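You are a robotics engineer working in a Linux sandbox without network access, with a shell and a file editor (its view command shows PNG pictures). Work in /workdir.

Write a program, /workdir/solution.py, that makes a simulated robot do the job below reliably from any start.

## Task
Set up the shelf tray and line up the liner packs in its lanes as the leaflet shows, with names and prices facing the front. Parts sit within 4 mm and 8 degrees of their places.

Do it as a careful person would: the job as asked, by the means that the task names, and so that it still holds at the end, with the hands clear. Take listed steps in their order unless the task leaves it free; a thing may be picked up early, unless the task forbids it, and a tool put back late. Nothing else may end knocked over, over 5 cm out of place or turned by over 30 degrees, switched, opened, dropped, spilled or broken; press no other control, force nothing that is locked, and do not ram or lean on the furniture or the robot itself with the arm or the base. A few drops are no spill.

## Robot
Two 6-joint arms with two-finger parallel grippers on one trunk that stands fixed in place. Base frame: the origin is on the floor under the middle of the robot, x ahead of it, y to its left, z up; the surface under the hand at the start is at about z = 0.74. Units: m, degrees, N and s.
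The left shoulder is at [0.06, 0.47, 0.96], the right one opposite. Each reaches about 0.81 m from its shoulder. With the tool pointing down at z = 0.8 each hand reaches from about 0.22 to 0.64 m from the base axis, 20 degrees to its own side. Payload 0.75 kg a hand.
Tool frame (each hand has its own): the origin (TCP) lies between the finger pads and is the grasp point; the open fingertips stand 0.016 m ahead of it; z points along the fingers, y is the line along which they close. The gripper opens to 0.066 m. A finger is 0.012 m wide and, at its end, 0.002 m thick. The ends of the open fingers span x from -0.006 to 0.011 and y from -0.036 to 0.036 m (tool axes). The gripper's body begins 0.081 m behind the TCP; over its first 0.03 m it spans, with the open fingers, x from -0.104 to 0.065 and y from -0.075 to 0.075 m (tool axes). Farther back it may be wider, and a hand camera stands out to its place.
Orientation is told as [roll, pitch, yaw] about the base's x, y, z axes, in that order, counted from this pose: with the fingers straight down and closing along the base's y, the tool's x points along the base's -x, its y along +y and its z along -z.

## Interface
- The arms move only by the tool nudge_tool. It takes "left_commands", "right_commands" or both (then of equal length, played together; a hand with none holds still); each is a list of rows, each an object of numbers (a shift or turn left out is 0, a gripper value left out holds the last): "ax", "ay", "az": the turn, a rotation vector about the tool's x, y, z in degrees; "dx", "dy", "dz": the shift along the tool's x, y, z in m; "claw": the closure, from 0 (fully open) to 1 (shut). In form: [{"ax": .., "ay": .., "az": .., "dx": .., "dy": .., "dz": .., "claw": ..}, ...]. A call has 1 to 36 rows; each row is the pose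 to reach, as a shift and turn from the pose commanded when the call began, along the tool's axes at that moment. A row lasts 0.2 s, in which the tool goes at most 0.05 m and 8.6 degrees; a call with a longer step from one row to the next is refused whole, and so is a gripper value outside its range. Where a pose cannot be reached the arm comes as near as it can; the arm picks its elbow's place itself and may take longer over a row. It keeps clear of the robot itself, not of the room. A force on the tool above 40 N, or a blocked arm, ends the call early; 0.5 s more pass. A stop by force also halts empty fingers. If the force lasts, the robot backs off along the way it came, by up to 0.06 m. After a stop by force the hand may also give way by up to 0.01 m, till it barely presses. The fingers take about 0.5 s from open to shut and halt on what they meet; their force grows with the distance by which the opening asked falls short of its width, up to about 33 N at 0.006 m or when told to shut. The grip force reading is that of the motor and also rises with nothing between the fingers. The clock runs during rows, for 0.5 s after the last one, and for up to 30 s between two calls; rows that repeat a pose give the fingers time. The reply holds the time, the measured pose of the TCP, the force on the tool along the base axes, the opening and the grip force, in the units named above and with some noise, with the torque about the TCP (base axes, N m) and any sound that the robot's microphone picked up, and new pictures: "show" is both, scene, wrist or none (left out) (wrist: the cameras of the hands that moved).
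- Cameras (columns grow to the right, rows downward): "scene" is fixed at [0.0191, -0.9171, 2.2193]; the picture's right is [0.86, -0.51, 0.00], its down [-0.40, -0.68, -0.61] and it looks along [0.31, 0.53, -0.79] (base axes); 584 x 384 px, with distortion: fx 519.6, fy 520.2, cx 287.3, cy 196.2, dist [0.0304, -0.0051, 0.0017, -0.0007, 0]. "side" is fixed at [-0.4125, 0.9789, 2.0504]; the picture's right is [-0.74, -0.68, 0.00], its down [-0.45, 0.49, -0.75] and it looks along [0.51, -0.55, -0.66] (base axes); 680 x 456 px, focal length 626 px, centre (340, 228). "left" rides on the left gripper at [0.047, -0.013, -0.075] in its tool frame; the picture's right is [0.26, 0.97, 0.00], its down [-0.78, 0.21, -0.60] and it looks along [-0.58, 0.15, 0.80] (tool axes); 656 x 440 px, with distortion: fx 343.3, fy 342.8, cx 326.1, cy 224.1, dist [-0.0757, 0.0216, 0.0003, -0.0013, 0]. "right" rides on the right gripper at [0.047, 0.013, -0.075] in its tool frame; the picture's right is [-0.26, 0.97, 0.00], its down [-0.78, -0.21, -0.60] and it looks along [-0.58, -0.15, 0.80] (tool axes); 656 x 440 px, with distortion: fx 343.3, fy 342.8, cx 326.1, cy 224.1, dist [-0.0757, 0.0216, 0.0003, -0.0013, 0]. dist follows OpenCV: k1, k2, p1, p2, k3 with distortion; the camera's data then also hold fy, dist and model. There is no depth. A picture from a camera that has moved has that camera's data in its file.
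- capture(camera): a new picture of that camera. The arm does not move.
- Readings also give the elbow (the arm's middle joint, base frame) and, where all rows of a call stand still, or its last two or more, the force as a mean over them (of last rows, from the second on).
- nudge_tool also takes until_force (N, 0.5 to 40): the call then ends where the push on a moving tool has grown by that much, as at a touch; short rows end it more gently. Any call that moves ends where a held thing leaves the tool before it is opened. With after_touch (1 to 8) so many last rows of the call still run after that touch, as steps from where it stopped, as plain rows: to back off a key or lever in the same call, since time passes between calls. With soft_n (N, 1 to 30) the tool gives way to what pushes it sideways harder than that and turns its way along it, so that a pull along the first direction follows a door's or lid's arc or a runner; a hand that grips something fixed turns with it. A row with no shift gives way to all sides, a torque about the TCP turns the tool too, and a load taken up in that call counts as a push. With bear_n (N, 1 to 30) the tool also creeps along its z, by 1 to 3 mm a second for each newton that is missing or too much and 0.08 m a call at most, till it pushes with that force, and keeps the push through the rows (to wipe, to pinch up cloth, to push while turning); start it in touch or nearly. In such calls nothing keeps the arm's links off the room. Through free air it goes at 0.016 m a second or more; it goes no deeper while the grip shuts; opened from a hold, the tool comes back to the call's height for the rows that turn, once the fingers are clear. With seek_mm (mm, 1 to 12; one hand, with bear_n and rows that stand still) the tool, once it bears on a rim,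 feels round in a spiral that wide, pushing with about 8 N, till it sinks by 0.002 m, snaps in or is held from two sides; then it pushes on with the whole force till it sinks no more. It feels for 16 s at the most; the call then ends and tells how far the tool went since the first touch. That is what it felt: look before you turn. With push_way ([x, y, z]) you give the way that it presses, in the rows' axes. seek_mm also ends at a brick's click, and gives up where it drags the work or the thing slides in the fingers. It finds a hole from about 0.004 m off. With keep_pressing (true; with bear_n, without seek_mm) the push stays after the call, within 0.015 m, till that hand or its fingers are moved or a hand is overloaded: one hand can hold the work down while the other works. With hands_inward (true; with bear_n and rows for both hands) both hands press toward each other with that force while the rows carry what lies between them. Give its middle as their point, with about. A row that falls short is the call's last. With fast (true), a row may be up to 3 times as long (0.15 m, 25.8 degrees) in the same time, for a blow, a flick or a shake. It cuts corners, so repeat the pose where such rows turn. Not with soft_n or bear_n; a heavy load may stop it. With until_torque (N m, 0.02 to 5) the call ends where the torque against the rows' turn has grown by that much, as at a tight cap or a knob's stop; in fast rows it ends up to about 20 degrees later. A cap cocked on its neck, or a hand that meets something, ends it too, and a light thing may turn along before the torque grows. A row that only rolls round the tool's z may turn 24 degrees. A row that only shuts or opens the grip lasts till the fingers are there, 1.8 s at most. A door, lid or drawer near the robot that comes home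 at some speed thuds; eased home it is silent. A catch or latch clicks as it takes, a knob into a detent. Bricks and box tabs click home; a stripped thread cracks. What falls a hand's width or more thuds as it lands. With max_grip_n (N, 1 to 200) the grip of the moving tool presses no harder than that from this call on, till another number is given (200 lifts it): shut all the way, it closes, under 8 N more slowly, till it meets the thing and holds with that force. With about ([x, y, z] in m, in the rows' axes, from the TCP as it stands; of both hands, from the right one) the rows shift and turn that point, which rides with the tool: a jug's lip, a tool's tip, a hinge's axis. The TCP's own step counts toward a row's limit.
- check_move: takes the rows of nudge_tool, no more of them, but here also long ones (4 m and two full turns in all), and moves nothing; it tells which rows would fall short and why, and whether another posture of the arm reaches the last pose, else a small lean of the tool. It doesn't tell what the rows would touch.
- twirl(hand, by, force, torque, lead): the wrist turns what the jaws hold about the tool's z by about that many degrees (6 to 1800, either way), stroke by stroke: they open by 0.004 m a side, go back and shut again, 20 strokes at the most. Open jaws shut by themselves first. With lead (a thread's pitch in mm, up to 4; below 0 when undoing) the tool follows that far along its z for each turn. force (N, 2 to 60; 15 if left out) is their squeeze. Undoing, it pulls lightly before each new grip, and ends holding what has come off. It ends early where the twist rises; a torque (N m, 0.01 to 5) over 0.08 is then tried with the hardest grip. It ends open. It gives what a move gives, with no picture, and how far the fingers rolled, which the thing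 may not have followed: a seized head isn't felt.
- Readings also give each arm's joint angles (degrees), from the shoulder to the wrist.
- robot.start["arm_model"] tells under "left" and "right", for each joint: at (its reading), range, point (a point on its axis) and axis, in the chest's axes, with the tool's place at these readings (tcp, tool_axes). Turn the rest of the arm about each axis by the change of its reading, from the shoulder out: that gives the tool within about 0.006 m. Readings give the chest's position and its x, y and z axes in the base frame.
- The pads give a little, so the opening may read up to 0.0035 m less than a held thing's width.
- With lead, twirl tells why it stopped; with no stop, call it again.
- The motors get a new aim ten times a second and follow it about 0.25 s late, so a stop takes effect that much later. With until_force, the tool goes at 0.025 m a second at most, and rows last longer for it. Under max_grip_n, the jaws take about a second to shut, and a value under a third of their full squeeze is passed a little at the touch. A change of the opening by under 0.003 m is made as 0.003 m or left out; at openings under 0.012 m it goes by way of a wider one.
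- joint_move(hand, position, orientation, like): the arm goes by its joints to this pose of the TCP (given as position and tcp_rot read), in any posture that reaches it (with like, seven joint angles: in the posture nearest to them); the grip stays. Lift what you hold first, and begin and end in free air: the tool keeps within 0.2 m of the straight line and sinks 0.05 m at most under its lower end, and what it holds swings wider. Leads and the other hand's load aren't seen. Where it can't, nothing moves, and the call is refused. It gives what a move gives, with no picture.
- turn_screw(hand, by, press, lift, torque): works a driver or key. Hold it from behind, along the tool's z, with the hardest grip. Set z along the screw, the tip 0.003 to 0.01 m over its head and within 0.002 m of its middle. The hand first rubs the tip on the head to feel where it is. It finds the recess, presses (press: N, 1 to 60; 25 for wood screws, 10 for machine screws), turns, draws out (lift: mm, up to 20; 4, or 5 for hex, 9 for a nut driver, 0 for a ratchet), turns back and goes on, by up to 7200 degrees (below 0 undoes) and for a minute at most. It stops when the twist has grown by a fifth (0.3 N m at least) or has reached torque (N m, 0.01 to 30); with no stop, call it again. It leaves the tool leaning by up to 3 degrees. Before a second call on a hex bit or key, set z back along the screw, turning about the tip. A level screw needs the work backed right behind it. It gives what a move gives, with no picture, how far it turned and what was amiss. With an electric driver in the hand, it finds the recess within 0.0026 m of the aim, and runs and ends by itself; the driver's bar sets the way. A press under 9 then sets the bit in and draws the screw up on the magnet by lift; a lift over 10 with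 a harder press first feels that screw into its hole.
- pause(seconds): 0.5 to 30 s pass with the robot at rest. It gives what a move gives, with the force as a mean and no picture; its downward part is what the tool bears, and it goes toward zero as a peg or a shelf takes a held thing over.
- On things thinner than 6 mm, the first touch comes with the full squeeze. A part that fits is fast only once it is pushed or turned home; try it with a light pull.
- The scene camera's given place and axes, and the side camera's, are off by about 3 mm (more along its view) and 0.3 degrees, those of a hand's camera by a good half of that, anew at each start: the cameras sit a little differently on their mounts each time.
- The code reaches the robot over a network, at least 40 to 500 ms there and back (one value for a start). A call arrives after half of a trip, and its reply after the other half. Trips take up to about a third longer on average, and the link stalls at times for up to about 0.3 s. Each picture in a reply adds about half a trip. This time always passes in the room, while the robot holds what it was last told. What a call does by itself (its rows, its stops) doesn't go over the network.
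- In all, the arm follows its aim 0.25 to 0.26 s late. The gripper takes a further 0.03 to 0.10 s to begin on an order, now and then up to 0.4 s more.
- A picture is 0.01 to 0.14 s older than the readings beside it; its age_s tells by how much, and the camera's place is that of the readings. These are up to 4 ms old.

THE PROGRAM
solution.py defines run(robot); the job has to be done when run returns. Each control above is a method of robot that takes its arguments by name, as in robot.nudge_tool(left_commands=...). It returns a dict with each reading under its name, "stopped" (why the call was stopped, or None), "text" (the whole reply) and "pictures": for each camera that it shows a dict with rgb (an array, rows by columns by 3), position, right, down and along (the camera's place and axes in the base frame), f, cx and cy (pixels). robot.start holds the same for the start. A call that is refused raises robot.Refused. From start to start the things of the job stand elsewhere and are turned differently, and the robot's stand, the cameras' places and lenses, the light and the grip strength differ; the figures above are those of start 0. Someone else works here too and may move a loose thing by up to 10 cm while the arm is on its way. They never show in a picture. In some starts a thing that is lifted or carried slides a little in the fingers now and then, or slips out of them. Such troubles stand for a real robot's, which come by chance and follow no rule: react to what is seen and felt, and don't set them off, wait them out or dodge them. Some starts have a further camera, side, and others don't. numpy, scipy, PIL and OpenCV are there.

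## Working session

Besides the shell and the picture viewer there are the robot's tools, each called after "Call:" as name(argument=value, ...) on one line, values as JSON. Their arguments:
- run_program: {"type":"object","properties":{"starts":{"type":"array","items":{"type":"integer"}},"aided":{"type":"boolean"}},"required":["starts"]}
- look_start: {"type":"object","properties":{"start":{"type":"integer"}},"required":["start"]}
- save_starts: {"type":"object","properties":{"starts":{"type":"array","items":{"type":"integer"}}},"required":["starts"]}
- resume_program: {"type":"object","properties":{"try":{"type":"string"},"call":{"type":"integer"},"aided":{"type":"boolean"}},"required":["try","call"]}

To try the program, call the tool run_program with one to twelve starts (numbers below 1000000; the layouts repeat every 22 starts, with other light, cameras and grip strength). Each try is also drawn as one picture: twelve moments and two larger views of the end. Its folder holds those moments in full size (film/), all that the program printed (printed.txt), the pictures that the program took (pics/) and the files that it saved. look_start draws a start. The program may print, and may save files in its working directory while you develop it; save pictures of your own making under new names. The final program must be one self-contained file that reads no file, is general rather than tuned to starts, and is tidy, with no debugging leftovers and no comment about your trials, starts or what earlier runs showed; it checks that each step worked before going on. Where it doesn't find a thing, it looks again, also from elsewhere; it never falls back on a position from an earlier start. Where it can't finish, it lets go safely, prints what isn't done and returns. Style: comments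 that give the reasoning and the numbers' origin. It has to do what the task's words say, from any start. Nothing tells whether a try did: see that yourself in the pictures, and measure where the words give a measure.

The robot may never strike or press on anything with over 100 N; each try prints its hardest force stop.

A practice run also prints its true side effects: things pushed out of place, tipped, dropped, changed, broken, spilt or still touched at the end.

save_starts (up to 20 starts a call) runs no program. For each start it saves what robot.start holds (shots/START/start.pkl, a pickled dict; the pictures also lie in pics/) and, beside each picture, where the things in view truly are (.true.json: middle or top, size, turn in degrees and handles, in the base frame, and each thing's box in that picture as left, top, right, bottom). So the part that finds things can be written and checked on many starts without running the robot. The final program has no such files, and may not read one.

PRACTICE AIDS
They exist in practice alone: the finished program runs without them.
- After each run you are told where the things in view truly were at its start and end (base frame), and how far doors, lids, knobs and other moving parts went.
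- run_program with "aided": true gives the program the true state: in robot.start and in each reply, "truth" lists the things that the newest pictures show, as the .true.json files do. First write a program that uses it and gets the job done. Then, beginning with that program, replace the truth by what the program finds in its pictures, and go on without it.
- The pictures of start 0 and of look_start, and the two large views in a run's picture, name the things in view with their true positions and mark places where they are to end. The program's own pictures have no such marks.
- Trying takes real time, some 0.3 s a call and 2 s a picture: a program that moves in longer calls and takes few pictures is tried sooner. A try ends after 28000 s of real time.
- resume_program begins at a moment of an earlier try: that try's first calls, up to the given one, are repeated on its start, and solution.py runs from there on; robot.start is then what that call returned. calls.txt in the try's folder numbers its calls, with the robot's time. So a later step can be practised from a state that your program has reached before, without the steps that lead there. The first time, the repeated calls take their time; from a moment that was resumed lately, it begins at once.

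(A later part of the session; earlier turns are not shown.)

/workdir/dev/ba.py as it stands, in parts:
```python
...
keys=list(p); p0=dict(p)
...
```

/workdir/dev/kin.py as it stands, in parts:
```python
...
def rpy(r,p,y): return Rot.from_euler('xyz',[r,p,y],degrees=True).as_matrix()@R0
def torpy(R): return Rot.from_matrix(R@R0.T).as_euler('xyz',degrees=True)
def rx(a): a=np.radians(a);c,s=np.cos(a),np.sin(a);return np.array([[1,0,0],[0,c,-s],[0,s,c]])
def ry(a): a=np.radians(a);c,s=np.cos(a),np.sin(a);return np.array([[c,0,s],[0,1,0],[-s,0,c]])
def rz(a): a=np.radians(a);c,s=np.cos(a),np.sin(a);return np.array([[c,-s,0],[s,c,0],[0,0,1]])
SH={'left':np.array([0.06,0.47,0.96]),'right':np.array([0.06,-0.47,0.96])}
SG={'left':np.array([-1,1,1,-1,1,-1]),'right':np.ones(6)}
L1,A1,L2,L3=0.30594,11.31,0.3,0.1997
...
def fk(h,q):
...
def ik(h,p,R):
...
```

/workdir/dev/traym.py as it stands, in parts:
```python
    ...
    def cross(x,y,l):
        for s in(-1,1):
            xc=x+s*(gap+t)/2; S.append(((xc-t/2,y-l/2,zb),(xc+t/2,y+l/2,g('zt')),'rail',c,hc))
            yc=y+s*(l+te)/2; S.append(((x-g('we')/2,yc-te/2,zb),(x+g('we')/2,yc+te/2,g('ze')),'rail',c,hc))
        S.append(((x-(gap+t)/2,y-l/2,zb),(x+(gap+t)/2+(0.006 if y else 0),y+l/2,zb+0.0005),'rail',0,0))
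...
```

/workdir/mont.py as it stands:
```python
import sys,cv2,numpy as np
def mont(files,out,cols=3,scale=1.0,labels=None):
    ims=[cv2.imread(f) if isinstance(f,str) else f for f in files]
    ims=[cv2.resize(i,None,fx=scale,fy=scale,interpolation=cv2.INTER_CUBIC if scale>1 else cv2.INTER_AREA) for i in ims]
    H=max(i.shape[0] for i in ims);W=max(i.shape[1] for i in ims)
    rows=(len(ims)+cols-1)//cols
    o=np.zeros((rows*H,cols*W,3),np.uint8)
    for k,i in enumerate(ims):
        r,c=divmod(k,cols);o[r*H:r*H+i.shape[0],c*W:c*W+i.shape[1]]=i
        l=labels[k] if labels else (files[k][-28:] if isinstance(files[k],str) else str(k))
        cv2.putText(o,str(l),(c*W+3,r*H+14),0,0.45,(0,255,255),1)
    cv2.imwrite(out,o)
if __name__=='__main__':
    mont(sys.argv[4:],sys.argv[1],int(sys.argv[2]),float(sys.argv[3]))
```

View /workdir/v/a.png

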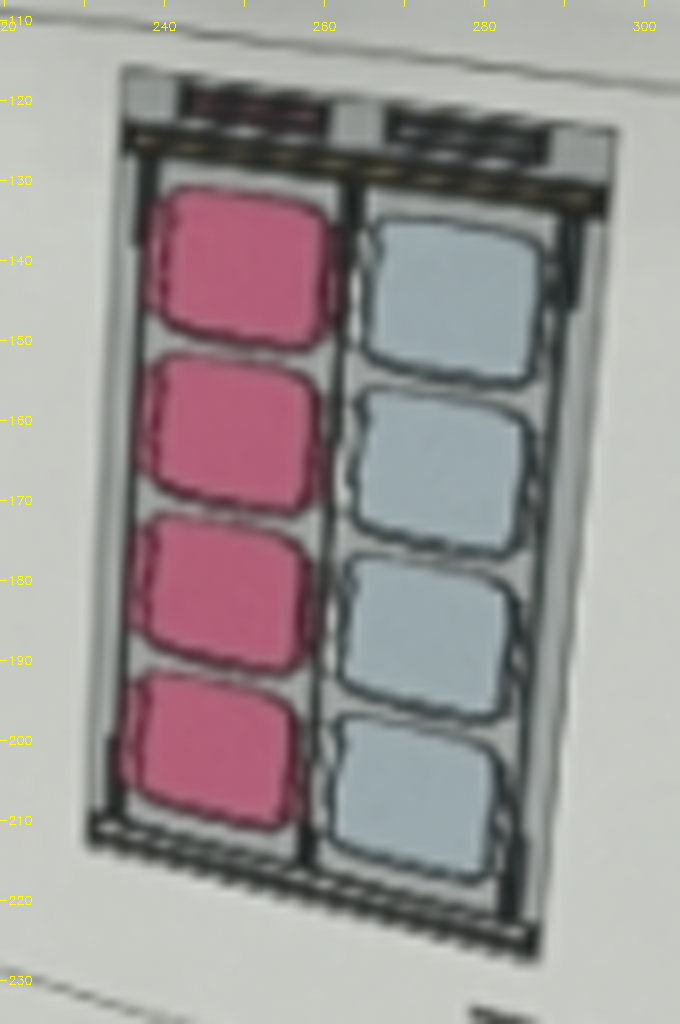

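```bash
cd /workdir; cat > dev/t6.py <<'E'
import cv2,numpy as np,json
f='runs/003_start0/pics/005_left'
im=cv2.imread(f+'.png'); j=json.load(open(f+'.json')); print(j)
K=np.array([[343.3,0,326.1],[0,342.8,224.1],[0,0,1]]);D=np.array([-0.0757, 0.0216, 0.0003, -0.0013, 0])
c=np.array([[123,65],[617,128],[540,965],[85,847]])/8-0.5+[220,108]
n=cv2.undistortPoints(c.reshape(-1,1,2),K,D).reshape(-1,2)
W=np.array([[-145.5,-102],[-145.5,102],[145.5,102],[145.5,-102]])
H=cv2.getPerspectiveTransform(W.astype('f'),n.astype('f'))
s=4
xs=np.arange(-160,160,1/s);ys=np.arange(115,-115,-1/s)
X,Y=np.meshgrid(xs,ys)
q=np.stack([X,Y,np.ones_like(X)],-1)@H.T;q/=q[...,2:]
uv=cv2.projectPoints(q.reshape(-1,3),np.zeros(3),np.zeros(3),K,D)[0].reshape(*X.shape,2).astype('f')
o=cv2.remap(im,uv[...,0],uv[...,1],cv2.INTER_CUBIC)
g=o.astype(float).mean(2)
from scipy.signal import find_peaks
for y in(44,-44):
    r=int((115-y)*s); p=g[r-30:r+30].mean(0); k,_=find_peaks(-p,prominence=4); print(y,np.round(xs[k],1))
for x in(-86,-24,38,100):
    r=int((x+160)*s); p=g[:,r-20:r+20].mean(1); k,_=find_peaks(-p,prominence=4); print(x,np.round(ys[k],1))
o=(255*(o/255.)**.7).astype('uint8')
for x in range(-160,160,20): cv2.putText(o,str(x),((x+160)*s-10,20),0,.4,(0,0,255));cv2.line(o,((x+160)*s,0),((x+160)*s,8),(0,0,255))
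for y in range(-100,110,20): cv2.putText(o,str(y),(10,(115-y)*s+4),0,.4,(0,0,255));cv2.line(o,(0,(115-y)*s),(8,(115-y)*s),(0,0,255))
cv2.imwrite('v/a.png',o)
E
python3 dev/t6.py
```

```text
{'position': [0.5794, 0.0747, 0.8494], 'right': [0.275, 0.9163, -0.2911], 'down': [0.2836, 0.212, 0.9352], 'along': [0.9187, -0.3398, -0.2016], 'f': 343.3, 'cx': 326.1, 'cy': 224.1, 'fy': 342.8, 'dist': [-0.0757, 0.0216, 0.0003, -0.0013, 0], 'model': 'radial', 'age_s': 0.019}
44 [-139.2 -132.2 -123.8 -107.2  -54.5  -48.     4.5   10.8   63.2   69.8
  121.8  133.5  140.5]
-44 [-159.  -138.8 -132.5 -118.  -106.   -55.   -47.2    3.8   11.2   62.5
   70.5  120.8  133.   140.2]
-86 [ 100.2   88.2   79.8   28.8    8.5   -1.2   -8.8  -78.8  -88.8 -100.8]
-24 [ 100.8   87.2   79.2   28.2    9.5   -1.8   -7.8  -78.5  -87.5 -100.2]
38 [ 100.5   87.2   78.5   26.2    8.8   -1.    -9.2  -78.8  -88.  -100.2]
100 [ 100.2   87.5   78.2   31.5    8.5   -2.5   -8.2  -78.8  -89.  -100.5]
```

View /workdir/v/a.png

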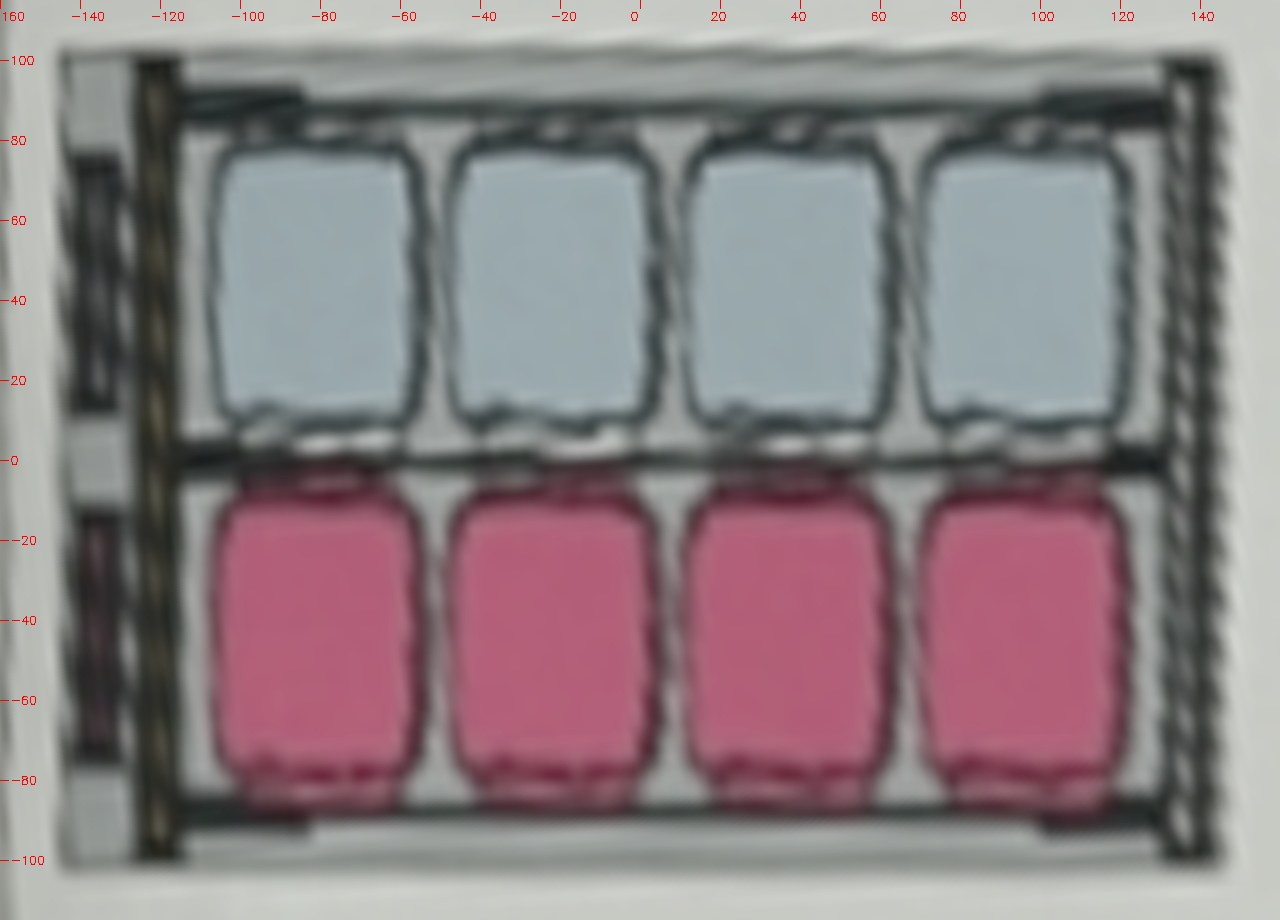

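```bash
cd /workdir; cat dev/t5.py; python3 - <<'E'
import pickle,sys
sys.path.insert(0,'dev')
from kin import *
np.set_printoptions(precision=2,suppress=True,linewidth=200)
L=pickle.load(open('runs/004_start3/log.pkl','rb'))
qp=None
for h,q,part,r in L[:60]:
    m=np.delete(np.array(r[h+'_joint angles']),2)
    m2=ik(h,np.array(r[h+'_position']),rpy(*r[h+'_tcp_rot']))
    print(len(part),q,(q-qp) if qp is not None else '',m-q,m2-q)
    qp=q
E
```

```text
import sys; sys.path[:0]=['dev','.']
from kin import *
import pickle
np.set_printoptions(precision=2,suppress=True,linewidth=200)
L=pickle.load(open(sys.argv[1]+'/log.pkl','rb'))
qp=None
for h,q,part,r in L[:45]:
    qm=np.delete(r[h+'_joint angles'],2)
    print(h[0],len(part),np.round(q).astype(int),'dq',np.clip(q-qp,-9,9) if qp is not None else '','err',qm-q)
    qp=q
1 [34.7  26.15 79.93 -0.   73.91 34.7 ]  [-0.2   0.45  0.47  0.1   0.59 -0.5 ] [-0.24  0.39  0.56  0.08  0.57 -0.37]
22 [ 24.15  19.36  99.49   0.43  54.56 -49.46] [-10.54  -6.79  19.55   0.43 -19.36 -84.15] [ 0.25  2.44 -0.29 -0.23  0.34  0.36] [ 0.26  2.42 -0.22 -0.17  0.37  0.29]
1 [ 23.89  18.83  99.92  -1.87  56.3  -50.22] [-0.26 -0.54  0.43 -2.3   1.74 -0.76] [ 0.11  2.37 -0.12  0.27 -0.3   0.12] [ 0.13  2.21  0.11  0.37 -0.47  0.07]
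2 [ 24.27  18.53 101.68  -6.81  55.53 -51.14] [ 0.38 -0.3   1.75 -4.94 -0.77 -0.92] [-0.07  2.47 -0.38  0.11  0.47  0.34] [-0.09  2.41 -0.23  0.17  0.43  0.42]
1 [ 24.5   18.31 101.64  -7.17  55.54 -50.91] [ 0.23 -0.22 -0.03 -0.35  0.02  0.23] [-0.2   2.39 -0.14  0.17  0.26  0.11] [-0.22  2.36 -0.02  0.23  0.17  0.04]
1 [ 23.95  18.88 102.09  -6.66  56.44 -51.59] [-0.55  0.57  0.45  0.5   0.9  -0.68] [ 0.15  1.82 -0.09 -0.14  0.06  0.09] [ 0.18  1.74  0.01 -0.1  -0.05  0.18]
0 [ 23.95  18.88 102.09  -6.66  56.44 -51.59] [0. 0. 0. 0. 0. 0.] [ 0.15  1.82 -0.09 -0.04  0.16  0.09] [ 0.13  1.75 -0.06 -0.03  0.22  0.08]
1 [ 23.8   17.76 101.77  -5.39  54.78 -52.54] [-0.15 -1.12 -0.32  1.27 -1.66 -0.95] [ 0.1   2.64  0.23 -0.31  0.52  0.34] [ 0.03  2.52  0.35 -0.27  0.44  0.31]
1 [ 23.66  17.59 101.64  -5.4   54.34 -52.45] [-0.14 -0.17 -0.13 -0.01 -0.45  0.09] [ 0.04  2.41  0.36 -0.    0.16  0.15] [0.08 2.33 0.43 0.03 0.13 0.2 ]
1 [ 24.49  17.96 101.54  -6.28  53.59 -50.76] [ 0.83  0.37 -0.1  -0.89 -0.75  1.69] [-0.19  2.04  0.36  0.18  0.61 -0.54] [-0.25  1.92  0.46  0.32  0.63 -0.56]
2 [ 24.55  17.19 101.77  -1.24  53.88 -49.28] [ 0.06 -0.76  0.23  5.04  0.29  1.48] [-0.05  2.51  0.13 -0.26  0.12 -0.22] [-0.1   2.45  0.18 -0.17  0.03 -0.21]
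20 [23.8  40.59 62.94 33.71 49.82 30.05] [ -0.75  23.39 -38.83  34.95  -4.06  79.32] [ 0.1   0.41  0.76 -0.41  0.28 -0.25] [ 0.1   0.26  0.98 -0.4   0.1  -0.18]
1 [23.42 41.21 63.2  33.41 50.31 29.97] [-0.38  0.63  0.26 -0.3   0.49 -0.08] [ 0.08  0.49  0.3  -0.01  0.09 -0.27] [ 0.12  0.37  0.48 -0.03 -0.   -0.19]
1 [24.78 43.04 65.82 30.06 46.84 28.76] [ 1.36  1.82  2.62 -3.35 -3.47 -1.21] [-0.28  0.56 -0.52  0.34  0.56  0.14] [-0.22  0.55 -0.47  0.3   0.55  0.3 ]
1 [24.81 43.21 65.89 29.25 46.72 29.09] [ 0.03  0.18  0.06 -0.81 -0.12  0.33] [-0.21  0.69 -0.49  0.55  0.48 -0.49] [-0.16  0.6  -0.33  0.49  0.43 -0.39]
1 [24.93 43.59 65.77 29.05 46.91 29.5 ] [ 0.12  0.38 -0.11 -0.2   0.19  0.41] [-0.13  0.61  0.23 -0.05  0.09 -0.  ] [-0.14  0.45  0.39 -0.   -0.02  0.04]
0 [24.93 43.59 65.77 29.05 46.91 29.5 ] [0. 0. 0. 0. 0. 0.] [-0.13  0.71  0.13 -0.05  0.29  0.1 ] [-0.12  0.66  0.19 -0.09  0.27  0.14]
1 [25.16 43.74 64.97 29.96 47.2  32.21] [ 0.24  0.14 -0.8   0.91  0.29  2.71] [-0.06  0.56  0.73 -0.56  0.1  -0.01] [-0.09  0.48  0.84 -0.66 -0.01  0.13]
1 [25.4  43.77 64.89 29.7  47.37 32.24] [ 0.24  0.04 -0.08 -0.26  0.17  0.03] [-0.2   0.63  0.41 -0.3   0.33  0.16] [-0.22  0.48  0.56 -0.33  0.16  0.14]
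1 [25.23 43.8  64.58 30.4  46.92 33.47] [-0.17  0.02 -0.31  0.7  -0.45  1.22] [-0.03  0.6   0.62 -0.3   0.28 -0.27] [-0.02  0.49  0.82 -0.28  0.21 -0.26]
1 [25.72 44.51 63.27 30.81 48.7  31.18] [ 0.48  0.71 -1.31  0.41  1.78 -2.29] [-0.12  0.29  0.93 -0.41 -0.2   0.22] [-0.15  0.22  1.   -0.39 -0.25  0.31]
12 [ 40.95  54.43  39.63  19.49  68.76 -16.82] [ 15.23   9.92 -23.64 -11.32  20.06 -47.99] [-0.15  0.67  0.47  0.21  0.04  0.12] [-0.21  0.7   0.33  0.19  0.16  0.11]
1 [ 41.37  54.    39.8   18.18  68.72 -18.43] [ 0.42 -0.43  0.18 -1.31 -0.04 -1.62] [-0.17  1.3  -0.    0.02  0.08  0.13] [-0.14  1.15  0.15  0.03  0.07  0.19]
2 [ 42.72  54.49  39.78  16.32  71.78 -13.71] [ 1.35  0.49 -0.03 -1.86  3.06  4.72] [-0.12  0.81  0.02 -0.12  0.22 -0.09] [-0.12  0.6   0.38 -0.09  0.   -0.07]
1 [ 42.34  54.74  40.1   16.45  71.3  -13.37] [-0.37  0.25  0.33  0.14 -0.48  0.35] [ 0.16  0.66 -0.3  -0.15  0.3  -0.13] [ 0.1   0.46 -0.01 -0.17  0.15 -0.08]
1 [ 42.25  54.44  39.49  17.    72.09 -13.99] [-0.09 -0.3  -0.62  0.55  0.79 -0.62] [ 0.15  0.96  0.11 -0.5   0.11  0.29] [ 0.2   0.77  0.42 -0.46 -0.06  0.41]
0 [ 42.25  54.44  39.49  17.    72.09 -13.99] [0. 0. 0. 0. 0. 0.] [ 0.15  0.96  0.11 -0.4   0.11  0.29] [ 0.18  0.81  0.35 -0.46 -0.03  0.4 ]
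1 [ 42.88  53.06  40.45  17.11  71.64 -14.23] [ 0.62 -1.37  0.96  0.11 -0.45 -0.24] [-0.08  2.44 -0.25 -0.41  0.26  0.33] [-0.13  2.25  0.06 -0.33  0.1   0.26]
1 [ 43.05  53.21  40.55  17.17  71.67 -13.99] [0.17 0.15 0.11 0.06 0.03 0.25] [-0.15  2.29 -0.05 -0.37  0.33  0.09] [-0.18  2.12  0.18 -0.26  0.24  0.02]
1 [ 43.17  53.55  40.4   14.73  72.71 -11.8 ] [ 0.12  0.34 -0.16 -2.43  1.04  2.19] [-0.07  1.95  0.3  -0.13 -0.31  0.1 ] [-0.11  1.75  0.61 -0.12 -0.43  0.02]
1 [ 43.7   53.43  40.23  14.45  72.75 -14.49] [ 0.53 -0.12 -0.16 -0.29  0.04 -2.69] [-0.3   2.07  0.47  0.05 -0.05 -0.11] [-0.29  1.87  0.75  0.11 -0.24 -0.16]
29 [ 18.58  -8.19 125.59  -2.86  55.05 -10.17] [-25.12 -61.62  85.35 -17.31 -17.7    4.32] [ 0.42  1.89 -0.19 -0.14  0.15  0.17] [ 0.44  1.75 -0.08 -0.14 -0.01  0.24]
1 [ 18.7   -8.33 125.83  -3.03  56.04  -9.96] [ 0.12 -0.15  0.25 -0.17  0.99  0.21] [ 0.1   1.93 -0.33  0.03 -0.34 -0.04] [ 0.12  1.78 -0.15  0.03 -0.44  0.  ]
2 [ 21.33 -10.61 125.06  -0.87  62.11 -10.55] [ 2.63 -2.28 -0.78  2.16  6.07 -0.6 ] [-0.13  1.71  0.44 -0.03 -0.11  0.15] [-0.18  1.62  0.53 -0.08 -0.18  0.25]
1 [ 21.34 -10.65 125.32  -0.98  62.38 -10.68] [ 0.01 -0.05  0.27 -0.11  0.27 -0.13] [-0.14  1.65  0.08  0.08  0.02  0.08] [-0.11  1.59  0.17  0.09  0.01  0.12]
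1 [ 20.7  -10.5  125.58   0.31  62.27 -11.3 ] [-0.64  0.16  0.25  1.29 -0.11 -0.62] [ 0.4   1.4  -0.18 -0.41  0.13  0.3 ] [ 0.45  1.37 -0.03 -0.5   0.06  0.44]
0 [ 20.7  -10.5  125.58   0.31  62.27 -11.3 ] [0. 0. 0. 0. 0. 0.] [ 0.4   1.4  -0.08 -0.41  0.13  0.4 ] [ 0.39  1.32  0.02 -0.38  0.08  0.32]
1 [ 21.38 -10.21 125.91   0.14  65.06 -10.41] [ 0.68  0.29  0.34 -0.18  2.78  0.89] [-0.18  1.11 -0.31  0.06 -0.26 -0.29] [-0.19  1.03 -0.21  0.06 -0.33 -0.18]
1 [ 21.76  -9.99 126.04  -0.52  65.3  -10.24] [ 0.38  0.22  0.13 -0.65  0.24  0.17] [-0.06  0.89 -0.34  0.12  0.1  -0.16] [-0.16  0.75 -0.21  0.13 -0.03 -0.29]
1 [ 22.16  -9.46 125.84   0.31  64.73  -8.29] [ 0.41  0.52 -0.2   0.82 -0.56  1.95] [-0.16  0.36 -0.14 -0.11  0.67 -0.21] [-0.15  0.32 -0.05 -0.07  0.57 -0.19]
2 [ 20.57 -11.58 123.86  -1.83  62.05  -3.59] [-1.6  -2.11 -1.98 -2.14 -2.69  4.69] [0.33 1.58 0.84 0.03 0.35 0.09] [0.29 1.54 0.9  0.04 0.31 0.08]
22 [17.97 41.48 60.18  5.94 63.94 69.61] [ -2.59  53.05 -63.68   7.77   1.89  73.2 ] [ 0.13  0.02  1.42 -0.14 -0.14 -0.31] [ 0.09 -0.06  1.58 -0.22 -0.18 -0.2 ]
1 [17.35 41.91 60.49  5.51 65.35 69.74] [-0.62  0.44  0.31 -0.43  1.41  0.13] [ 0.15  0.29  0.91  0.19 -0.35 -0.24] [ 0.13  0.16  1.04  0.12 -0.35 -0.19]
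1 [16.7  41.68 59.65  5.02 65.93 70.22] [-0.65 -0.24 -0.84 -0.49  0.58  0.48] [ 0.2   0.52  0.85 -0.02 -0.23 -0.22] [ 0.22  0.48  0.98 -0.04 -0.21 -0.12]
1 [16.83 42.03 59.63  4.53 65.46 69.96] [ 0.13  0.36 -0.02 -0.49 -0.47 -0.27] [ 0.07  0.27  0.67 -0.03  0.14  0.04] [ 0.07  0.26  0.7  -0.14  0.23  0.15]
1 [15.99 42.45 59.38  4.21 65.46 68.56] [-0.84  0.41 -0.25 -0.31 -0.   -1.4 ] [0.11 0.35 0.82 0.19 0.04 0.14] [ 0.04  0.19  1.    0.25 -0.03  0.12]
0 [15.99 42.45 59.38  4.21 65.46 68.56] [0. 0. 0. 0. 0. 0.] [0.01 0.35 0.72 0.09 0.04 0.14] [ 0.05  0.28  0.87  0.05 -0.06  0.17]
2 [15.58 42.17 56.03  8.86 66.34 66.05] [-0.41 -0.28 -3.35  4.65  0.88 -2.51] [ 0.22  0.63  0.67 -0.36 -0.04  0.25] [ 0.25  0.59  0.67 -0.4   0.02  0.34]
1 [15.99 42.29 56.11  8.62 66.38 65.44] [ 0.41  0.12  0.09 -0.24  0.04 -0.61] [-0.19  0.51  0.59  0.08 -0.18  0.16] [-0.14  0.51  0.54 -0.01 -0.16  0.31]
1 [16.39 42.1  56.18  9.82 66.66 65.7 ] [ 0.4  -0.19  0.07  1.2   0.28  0.26] [-0.09  0.7   0.52 -0.52  0.14 -0.  ] [-0.05  0.62  0.58 -0.6   0.1   0.11]
1 [16.72 41.22 57.19 13.53 68.48 67.83] [ 0.33 -0.88  1.    3.7   1.82  2.12] [-0.02  1.68 -0.59 -0.63  0.22 -0.13] [-0.07  1.53 -0.37 -0.56  0.14 -0.15]
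16 [ 49.73  16.51 103.66 -23.93  27.49  58.17] [ 33.01 -24.71  46.48 -37.46 -40.99  -9.66] [-0.23  2.39 -0.16  0.53  0.41 -0.17] [-0.18  2.35 -0.04  0.31  0.36  0.07]
1 [ 49.33  16.29 103.71 -23.01  27.55  58.38] [-0.39 -0.22  0.05  0.92  0.06  0.21] [-0.03  2.41 -0.01  0.51  0.05 -0.58] [ 0.02  2.38  0.02  0.4   0.13 -0.36]
1 [ 49.35  16.5  102.37 -22.82  27.1   58.25] [ 0.02  0.21 -1.34  0.19 -0.45 -0.14] [-0.05  2.2   0.33  0.72  0.6  -0.65] [-0.04  2.12  0.35  0.61  0.55 -0.53]
1 [ 49.45  16.37 102.35 -22.94  27.27  58.56] [ 0.1  -0.14 -0.02 -0.12  0.17  0.31] [-0.15  2.23  0.35  0.94  0.23 -1.16] [-0.14  2.15  0.48  0.88  0.13 -1.08]
1 [ 48.98  16.66 103.39 -24.41  26.44  57.68] [-0.48  0.29  1.03 -1.47 -0.83 -0.88] [ 0.12  1.94 -0.29  0.51  0.56 -0.08] [ 0.17  1.85 -0.19  0.28  0.55  0.14]
0 [ 48.98  16.66 103.39 -24.41  26.44  57.68] [0. 0. 0. 0. 0. 0.] [ 0.12  1.94 -0.19  0.31  0.46 -0.08] [ 0.09  1.84 -0.08  0.36  0.44 -0.14]
1 [ 48.64  18.61 103.4  -26.07  27.93  56.24] [-0.33  1.95  0.02 -1.67  1.49 -1.44] [ 0.16  0.09 -0.1   0.47  0.07 -0.04] [0.12 0.06 0.   0.37 0.04 0.09]
1 [ 48.86  18.67 103.68 -26.34  29.15  56.57] [ 0.22  0.06  0.28 -0.26  1.21  0.33] [-0.16  0.13 -0.08  0.64 -0.25 -0.37] [-0.13  0.08  0.05  0.41 -0.28 -0.11]
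1 [ 49.19  18.64 103.32 -27.21  29.01  55.77] [ 0.33 -0.03 -0.36 -0.87 -0.14 -0.8 ] [-0.19  0.16  0.28  0.11 -0.01  0.33] [-0.2   0.12  0.39  0.11 -0.05  0.51]
```

```bash
cd /workdir; cat > dev/t7.py <<'E'
import pickle,sys
sys.path.insert(0,'dev')
from kin import *
np.set_printoptions(precision=3,suppress=True,linewidth=200)
def lev(h,q):
    p,R=fk(h,q); w=p-R[:,2]*L3; qq=q*SG[h]
    u=rz(qq[0])[:,0]; e=L1*np.sin(np.radians(qq[1]+A1))
    F=rz(qq[0])@ry(qq[1]+qq[2]-90); a4=F[:,0]; a5=(F@rx(qq[3]))[:,1]
    t=np.cross(R[:,2],[0,0,-1.])
    return e,(w-SH[h])@u-e,R[:,2]@u,t@a4,t@a5
for f in('runs/004_start0','runs/004_start3'):
  L=pickle.load(open(f+'/log.pkl','rb'))
  for H in('left','right'):
    rows=[];qp=None;mp=None
    for h,q,part,r in L:
        if h!=H: continue
        m=ik(h,np.array(r[h+'_position']),rpy(*r[h+'_tcp_rot']))
        mj=np.delete(np.array(r[h+'_joint angles']),2)
        if mp is not None and m is not None and len(part): rows.append(np.r_[(m-q)*SG[h],(m-mp)*SG[h],lev(h,q),(q-qp)*SG[h],(mj-m)*SG[h],q*SG[h]])
        qp=q;mp=m
    A=np.array(rows); print(f,H,len(A))
    for j in range(6):
        d=A[:,6+j];k=(np.abs(d)>0.35)&(np.sign(d)==np.sign(A[:,17+j]));s=np.sign(d[k]);B=A[k]
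        g={0:B[:,12]+B[:,13]-0.45,1:B[:,12]+B[:,13]*0.75+0.07*B[:,14]-0.4,2:B[:,13]+0.1*B[:,14]-0.3,3:B[:,15],4:B[:,16],5:B[:,14]}[j]
        X=np.c_[np.ones(k.sum()),-s,g,-s*g]; c=np.linalg.lstsq(X,B[:,j],rcond=None)[0]
        print(j+1,k.sum(),c,'res %.3f'%np.std(B[:,j]-X@c))
    print(' jointread-ik',A[:,23:29].mean(0),A[:,23:29].std(0), np.polyfit(A[:,31],A[:,25],1))
E
python3 dev/t7.py; python3 - <<'E'
import pickle
s=pickle.load(open('/workdir/shots/0/start.pkl','rb'))
print(s['arm_model']['right'])
E
```

```text
runs/004_start0 left 90
1 41 [-0.043  0.102  0.462 -0.008] res 0.076
2 30 [1.318 1.087 3.097 1.5  ] res 0.094
3 36 [ 0.44   0.412  5.518 -4.917] res 0.293
4 58 [0.003 0.132 0.52  0.185] res 0.210
5 55 [-0.022  0.22   0.317  0.126] res 0.175
6 64 [-0.085  0.149  0.109 -0.064] res 0.243
 jointread-ik [ 0.005  0.111 -0.167 -0.01   0.092  0.048] [0.035 0.074 0.13  0.084 0.084 0.084] [ 0.002 -0.33 ]
runs/004_start0 right 90
1 44 [0.01  0.173 0.093 0.217] res 0.085
2 19 [1.347 1.234 3.745 2.027] res 0.130
3 27 [ 0.497  0.425 -2.813 -1.604] res 0.242
4 61 [-0.018  0.235  0.561  0.029] res 0.191
5 51 [-0.15   0.367  0.868 -0.432] res 0.189
6 56 [ 0.022  0.259  0.008 -0.105] res 0.215
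 jointread-ik [-0.005  0.096 -0.127  0.008  0.068 -0.042] [0.038 0.036 0.048 0.067 0.052 0.075] [ 0.    -0.156]
runs/004_start3 left 90
1 37 [-0.007  0.171  0.347 -0.414] res 0.055
2 26 [ 1.095  1.047  3.042 -1.594] res 0.541
3 37 [ 0.315  0.421 -1.761  0.392] res 0.583
4 59 [-0.018  0.133  0.401  0.17 ] res 0.211
5 56 [-0.142  0.174  0.711  0.087] res 0.300
6 59 [-0.046  0.173  0.124 -0.062] res 0.164
 jointread-ik [ 0.002  0.104 -0.141 -0.01   0.067  0.056] [0.037 0.06  0.11  0.084 0.078 0.081] [ 0.001 -0.256]
runs/004_start3 right 90
1 39 [-0.003  0.192  0.23  -0.289] res 0.060
2 23 [1.349 1.17  2.881 2.25 ] res 0.099
3 28 [ 0.446  0.449  0.813 -0.014] res 0.207
4 59 [-0.03   0.143  0.456 -0.041] res 0.156
5 53 [-0.044  0.337  0.326 -0.352] res 0.212
6 58 [-0.045  0.172  0.131  0.115] res 0.213
 jointread-ik [-0.002  0.088 -0.124  0.005  0.066 -0.047] [0.038 0.039 0.057 0.075 0.058 0.09 ] [ 0.    -0.137]
{'at': [51.02, 12.08, 0.0, 76.52, 0.06, 91.97, 50.81], 'range': [[-175.0, 175.0], [-104.0, 70.0], [0.0, 0.0], [2.0, 178.0], [-175.0, 175.0], [-105.0, 126.0], [-175.0, 175.0]], 'point': [[0.06, -0.47, -0.0481], [0.06, -0.47, 0.0], [0.06, -0.47, 0.0], [0.1361, -0.3759, 0.2809], [0.2619, -0.2205, 0.2858], [0.3248, -0.1428, 0.2882], [0.324, -0.1435, 0.1835]], 'axis': [[0.0, 0.0, 1.0], [-0.7774, 0.6291, 0.0], [0.0, 0.0, 0.0], [-0.7774, 0.6291, 0.0], [0.6289, 0.7771, 0.0245], [-0.7774, 0.629, 0.0011], [-0.007, -0.007, -1.0]], 'slides': [False, False, False, False, False, False, False], 'tcp': [0.3234, -0.1442, 0.0885], 'tool_axes': [[-1.0, -0.0028, 0.0063], [-0.0028, 1.0, -0.007], [-0.0063, -0.007, -1.0]]}
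```

```bash
cd /workdir; cat dev/ba.py; cat dev/t2.py | head -50; python3 - <<'E'
import pickle
b=pickle.load(open('/workdir/dev/ba.pkl','rb'))
print(type(b),len(b)); print(b[0] if isinstance(b,(list,tuple)) else b.keys())
E
```

```text
import sys; sys.path[:0]=['dev','.']
from traym import *
from mont import mont
import pickle,time
np.set_printoptions(precision=1,suppress=True,linewidth=200)
L=pickle.load(open('runs/003_start0/log.pkl','rb'));L2=pickle.load(open('runs/002_start0/log.pkl','rb'))
p=dict(PAR);p.update(gap=4,xf=-122.2,xb=139.5,ze=16.5,zd=17,we=11,mx1=718,gd=3.8)
cams=[]
for (t,r),h in [(L[i],'left') for i in (1,2,4,5,6,7,8,9,10,11,12,13,14)]+[(L2[i],'left') for i in (8,9,10)]+[(L2[-1],'right')]:
    cam=Cam(r['pictures'][h]);fingermask(cam,h);cam.T0=cam.T.copy();cams.append(cam)
B=world(p,packs=P0)
rs=np.random.RandomState(0)
for c in cams:
    best=(-1,)
    for k in range(5):
        c.T=c.T0.copy()
        if c is not cams[-1]: c.T=se3(Rot.from_rotvec([-1.6,0.9,-0.4],degrees=True).as_matrix()@c.T[:3,:3],c.T[:3,3]+[-0.001,0.005,0.002])
        if k: c.T[:3,3]+=rs.randn(3)*0.004
        S,m,q,r=fit_cam(c,B,[0,1,3],rngs=(10,7,5,3,2),sig=(0.004,0.04),search=16 if c is not cams[-1] else 40)
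        sc=np.mean((abs(r)<1)*q)
        if sc>best[0]: best=(sc,c.T.copy())
    c.T=best[1]
keys=list(p); p0=dict(p)
for rng in (4,3,3,3,2,2,2,2,2,2):
    B=world(p,packs=P0); dB=[]
    for k in keys:
        pp=dict(p);pp[k]+=0.01;dB.append(world(pp,packs=()))
    nk=len(keys);N=nk+6*len(cams);H=np.zeros((N,N));g=np.zeros(N);st=[]
    for ci,c in enumerate(cams):
        S=outline(c,B,[0,1,3]);m,q=measure(c,S,S['uv'],rng)
        f=lambda P,T:((c.proj(P,T)-m)*S['n']).sum(1)
        r=f(S['P'],c.T);J=np.zeros((len(r),N))
        for j,e in enumerate(np.eye(6)): J[:,nk+6*ci+j]=(f(S['P'],c.T@twist(1e-5*e))-r)/1e-5
        for j,b in enumerate(dB):
            P=S['P'].copy()
            for i in(0,1):
                mm=S['b']==i;e=S['e'][mm];sh=b[i][0];P[mm]=act(b[i][1],sh.a[e]+S['u'][mm,None]*(sh.b[e]-sh.a[e]))
            J[:,j]=(f(P,c.T)-r)/0.01
        w=q/(1+(r/(0.4*rng))**2)**2/(0.5*rng)**2
        H+=J.T@(J*w[:,None]);g+=J.T@(w*r);st.append(np.mean((abs(r)<0.7)&(q>.3)))
        i=nk+6*ci;H[i:i+6,i:i+6]+=np.diag([1/0.004**2]*3+[1/0.04**2]*3)
    for j,k in enumerate(keys): H[j,j]+=3;g[j]+=1*(p[k]-p0[k])
    for terms,val in [({'xe':1,'xs':-1},291),({'xe':1,'xs':1},0),({'zt':1},18),({'gap':1},4),({'te':1,'t':-1},0)]:
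        a=np.zeros(N)
        for k,v in terms.items(): a[keys.index(k)]=v
        r=sum(p[k]*v for k,v in terms.items())-val; H+=np.outer(a,a)*3000;g+=a*r*3000
    dx=-np.linalg.solve(H,g)
    for j,k in enumerate(keys):p[k]+=dx[j]
    for ci,c in enumerate(cams): c.T=c.T@twist(dx[nk+6*ci:nk+6*ci+6])
    print(rng,np.array(st)*100)
print({k:round(float(v),2) for k,v in p.items()})
B=world(p,packs=P0);ims=[]
for c in cams:
    print((c.T[:3,3]-c.T0[:3,3])*1000,Rot.from_matrix(c.T[:3,:3]@c.T0[:3,:3].T).as_rotvec(degrees=True))
for i in (2,5,7,9,12,16):
    c=cams[i];S=outline(c,B,[0,1,3]);m,q=measure(c,S,S['uv'],2);ims.append(draw(c,B,None,S,((S['uv']-m)*S['n']).sum(1),q))
mont(ims,'v/m.png',2,0.6)
pickle.dump((p,[c.T for c in cams]),open('dev/ba.pkl','wb'))
import sys; sys.path.insert(0,'dev')
from kin import *
import pickle
np.set_printoptions(precision=3,suppress=True)
L=pickle.load(open('runs/002_start0/log.pkl','rb'))
for t,r in L[::2]:
  for h in('left','right'):
    p,R=fk(h,r[h+'_joint angles'])
    print(h,(p-r[h+'_position'])*1000,torpy(R)-r[h+'_tcp_rot'],ik(h,r[h+'_position'],rpy(*r[h+'_tcp_rot']))-np.delete(r[h+'_joint angles'],2))
print(ik('right',[0.56,-0.1,0.87],rpy(0,0,90)))
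for p,R in [([0.6,-0.08,0.85],tool(36,50,36)),([0.58,-0.05,0.84],tool(20,45,20))]: print(ik('right',p,R))
for p,R in [([0.62,0.05,0.85],tool(-30,45,-30)),([0.62,0.0,0.84],tool(-36,50,-20))]: print(ik('left',p,R))
<class 'tuple'> 2
{'zb': np.float64(5.033407727197199), 't': np.float64(3.887350211566253), 'c': np.float64(2.094356859186799), 'hc': np.float64(4.196545831454019), 'gap': np.float64(4.000313215261699), 'xb': np.float64(139.15778242441115), 'xf': np.float64(-121.84567939018), 'xt': np.float64(-136.73957857882567), 'yd': np.float64(88.65388058538167), 'ld': np.float64(30.35060163394204), 'yt': np.float64(44.3555203133368), 'lt': np.float64(58.805349959842715), 'll': np.float64(195.28237579895122), 'xe': np.float64(145.5000000125383), 'xs': np.float64(-145.49761035619457), 'ye': np.float64(101.95406528430611), 'zt': np.float64(17.996491772652153), 'ze': np.float64(17.98021096794117), 'we': np.float64(12.031578111890552), 'zd': np.float64(17.07353112026366), 'mx0': np.float64(382.4330838605776), 'mx1': np.float64(719.2809474432245), 'my': np.float64(429.05463000763046), 'te': np.float64(3.8872164590900167), 'td': np.float64(3.126042149869039), 'gd': np.float64(3.5781250550419403), 'cd': np.float64(1.5509526333043067), 'hd': np.float64(3.2007470637256223), 'df': np.float64(-114.62981777356393), 'db': np.float64(132.01844841892867)}
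```

```bash
cd /workdir; python3 mont.py v/m.png 3 0.66 runs/002_start0/pics/{017,018,019,021,022,024}_right.png runs/002_start0/pics/{008,010,012}_left.png runs/003_start0/pics/{014,020,040}_left.png
```

```text
(no output)
```

View /workdir/v/m.png

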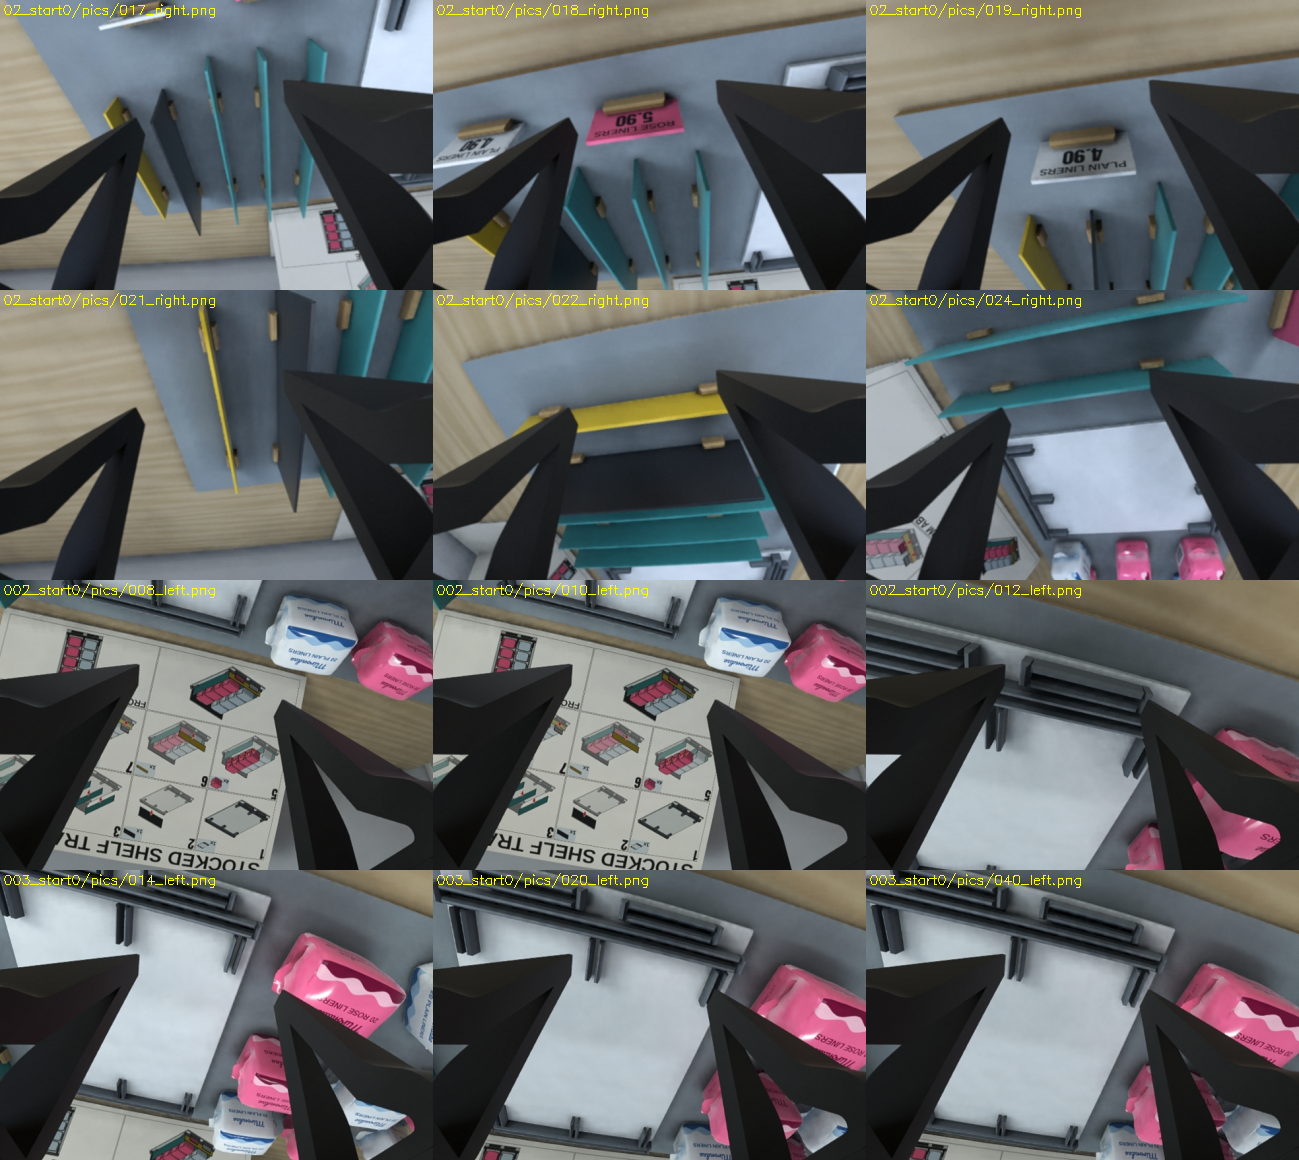

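```bash
cd /workdir; cat > dev/arm0.py <<'E'
def play(h,q):
    q=np.array(q)*SG[h]
    fore=np.cos(np.radians(q[1]+q[2]-90))*L2
    F=rz(q[0])@ry(q[1]+q[2]-90); z=fk(h,q*SG[h])[1][:,2]
    t=np.cross(z,[0,0,-1.])
    g=L1*np.sin(np.radians(q[1]+A1))+0.75*fore+0.07*(z@rz(q[0])[:,0])-0.4
    mid=np.array([0,1.33+3.2*g,0.45,0.5*t@F[:,0],-0.08+0.6*t@(F@rx(q[3]))[:,1],0])*SG[h]
    return mid,np.array([0.16,1.15+1.9*g,0.43,0.17,0.28,0.18])
class Arm:
    def __init__(s,robot,h,log):
        s.r=robot;s.h=h;s.log=log;s.read(robot.start);s.qc=s.q-play(h,s.q)[0];s.bias=np.zeros((2,6))
    def read(s,r):
        s.last=r;s.p=np.array(r[s.h+'_position']);s.R=rpy(*r[s.h+'_tcp_rot']);s.q=ik(s.h,s.p,s.R)
        if s.q is None: s.q=np.delete(r[s.h+'_joint angles'],2)
        s.gap=r[s.h+'_finger_gap']
    def home(s,p,R):
        r=s.r.joint_move(hand=s.h,position=[float(x) for x in p],orientation=[float(x) for x in torpy(R)]);s.read(r);s.qc=ik(s.h,p,R)
    def send(s,qs,claw=None,fast=False,tag='',**kw):
        p,R=fk(s.h,s.qc);rows=[]
        for q in qs:
            p2,R2=fk(s.h,q)
            row=dict(zip(('dx','dy','dz','ax','ay','az'),map(float,np.r_[R.T@(p2-p),Rot.from_matrix(R.T@R2).as_rotvec(degrees=True)])))
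            if claw is not None: row['claw']=float(claw)
            rows.append(row)
        if fast: kw['fast']=True
        r=s.r.nudge_tool(**{s.h+'_commands':rows},**kw);s.qc=np.array(qs[-1]);s.read(r);s.log.append((tag,s.h,s.qc.copy(),r))
        if r['stopped'] or 'reach' in r['text']: print('!!',r['text'][:300])
        return r
    def follow(s,path,learn=True,**kw):
        q=s.q.copy();qc=s.qc.copy();out=[];run=np.zeros(6)
        for k,w in enumerate(path):
            d=w-q;mv=np.abs(d)>[0.04,0.04,0.06,0.15,0.12,0.15];sg=np.sign(d)
            mid,half=play(s.h,w);e=mid-sg*half+np.where(sg>0,s.bias[0],s.bias[1])
            if k==0 and len(path)>1: out.append(np.where(mv,q-e,qc))
            qc=np.where(mv,w-e,qc);run=np.where(mv,np.where(run*d>0,run+d,d),run);q=np.where(mv,w,q);out.append(qc)
        out.append(qc)
        rows=[];prev=s.qc
        for c in out:
            (p0,R0_),(p1,R1)=fk(s.h,prev),fk(s.h,c)
            n=int(max(np.linalg.norm(p1-p0)/0.046,Rot.from_matrix(R0_.T@R1).magnitude()/np.radians(8))+1)
            rows+=[prev+(c-prev)*(i+1)/n for i in range(n)];prev=c
        show=kw.pop('show',None)
        while rows:
            part,rows=rows[:36],rows[36:]
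            r=s.send(part,**kw,**({'show':show} if show and not rows else {}))
            if r['stopped']: return r
        if learn:
            err=s.q-q
            for j in range(6):
                if abs(run[j])>0.3: s.bias[0 if run[j]>0 else 1,j]+=np.clip(err[j],-.5,.5)*(0.6 if j<3 else 0.3)
        return r
    def line(s,p,R,step=0.02,**kw):
        p=np.array(p,float);rv=Rot.from_matrix(R@s.R.T).as_rotvec()
        n=int(max(np.linalg.norm(p-s.p)/step,np.linalg.norm(rv)/np.radians(6))+1)
        path=[ik(s.h,s.p+(p-s.p)*u,Rot.from_rotvec(rv*u).as_matrix()@s.R) for u in np.arange(1,n+1)/n]
        r=s.follow(path,**kw)
        print(kw.get('tag',''),'err',np.round((s.p-p)*1000,1),np.round(Rot.from_matrix(s.R@R.T).as_rotvec(degrees=True),1),'dq',np.round(s.q-path[-1],2),'F',r[s.h+'_force'])
        return r
E
cat dev/kin.py dev/arm0.py > solution.py; cat >> solution.py <<'E'
import pickle
def run(robot):
    log=[]
    def tr(r): print([(t['centre'],t['yaw'],t['tilt']) for t in r.get('truth',[]) if 'tray' in t['name']])
    try:
        a=Arm(robot,'left',log); V=rpy(0,0,0)
        a.home([0.42,0.15,0.95],V)
        x,y=0.452+0.004,0.05+0.0886-0.0025
        a.line([x,y,0.83],V,claw=0.55,tag='above')
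        a.line([x,y,0.81],V,step=0.005,show='wrist',tag='above2')
        a.line([x,y,0.790],V,step=0.005,tag='d1')
        a.line([x,y,0.774],V,step=0.004,show='wrist',tag='d2')
        r=a.send([a.qc],claw=1,show='wrist',tag='shut');print(a.gap,a.p,r['left_grasp_force']);tr(r)
        for k in range(1,5):
            r=a.line([x-0.025*k,y,0.774],V,step=0.005,learn=False,tag='pull',**({'show':'wrist'} if k%2==0 else {}));tr(r);print(a.gap)
        r=a.line([x,y,0.774],V,step=0.008,learn=False,tag='push',show='wrist');tr(r)
        r=a.line([x-0.08,y,0.774],V,step=0.008,learn=False,tag='pull',show='wrist');tr(r)
        a.send([a.qc]*2,claw=0.55)
        r=a.line([x-0.08,y,0.9],V,show='both');tr(r)
    finally:
        pickle.dump(log,open('log.pkl','wb'))
E
```

```text
(no output)
```

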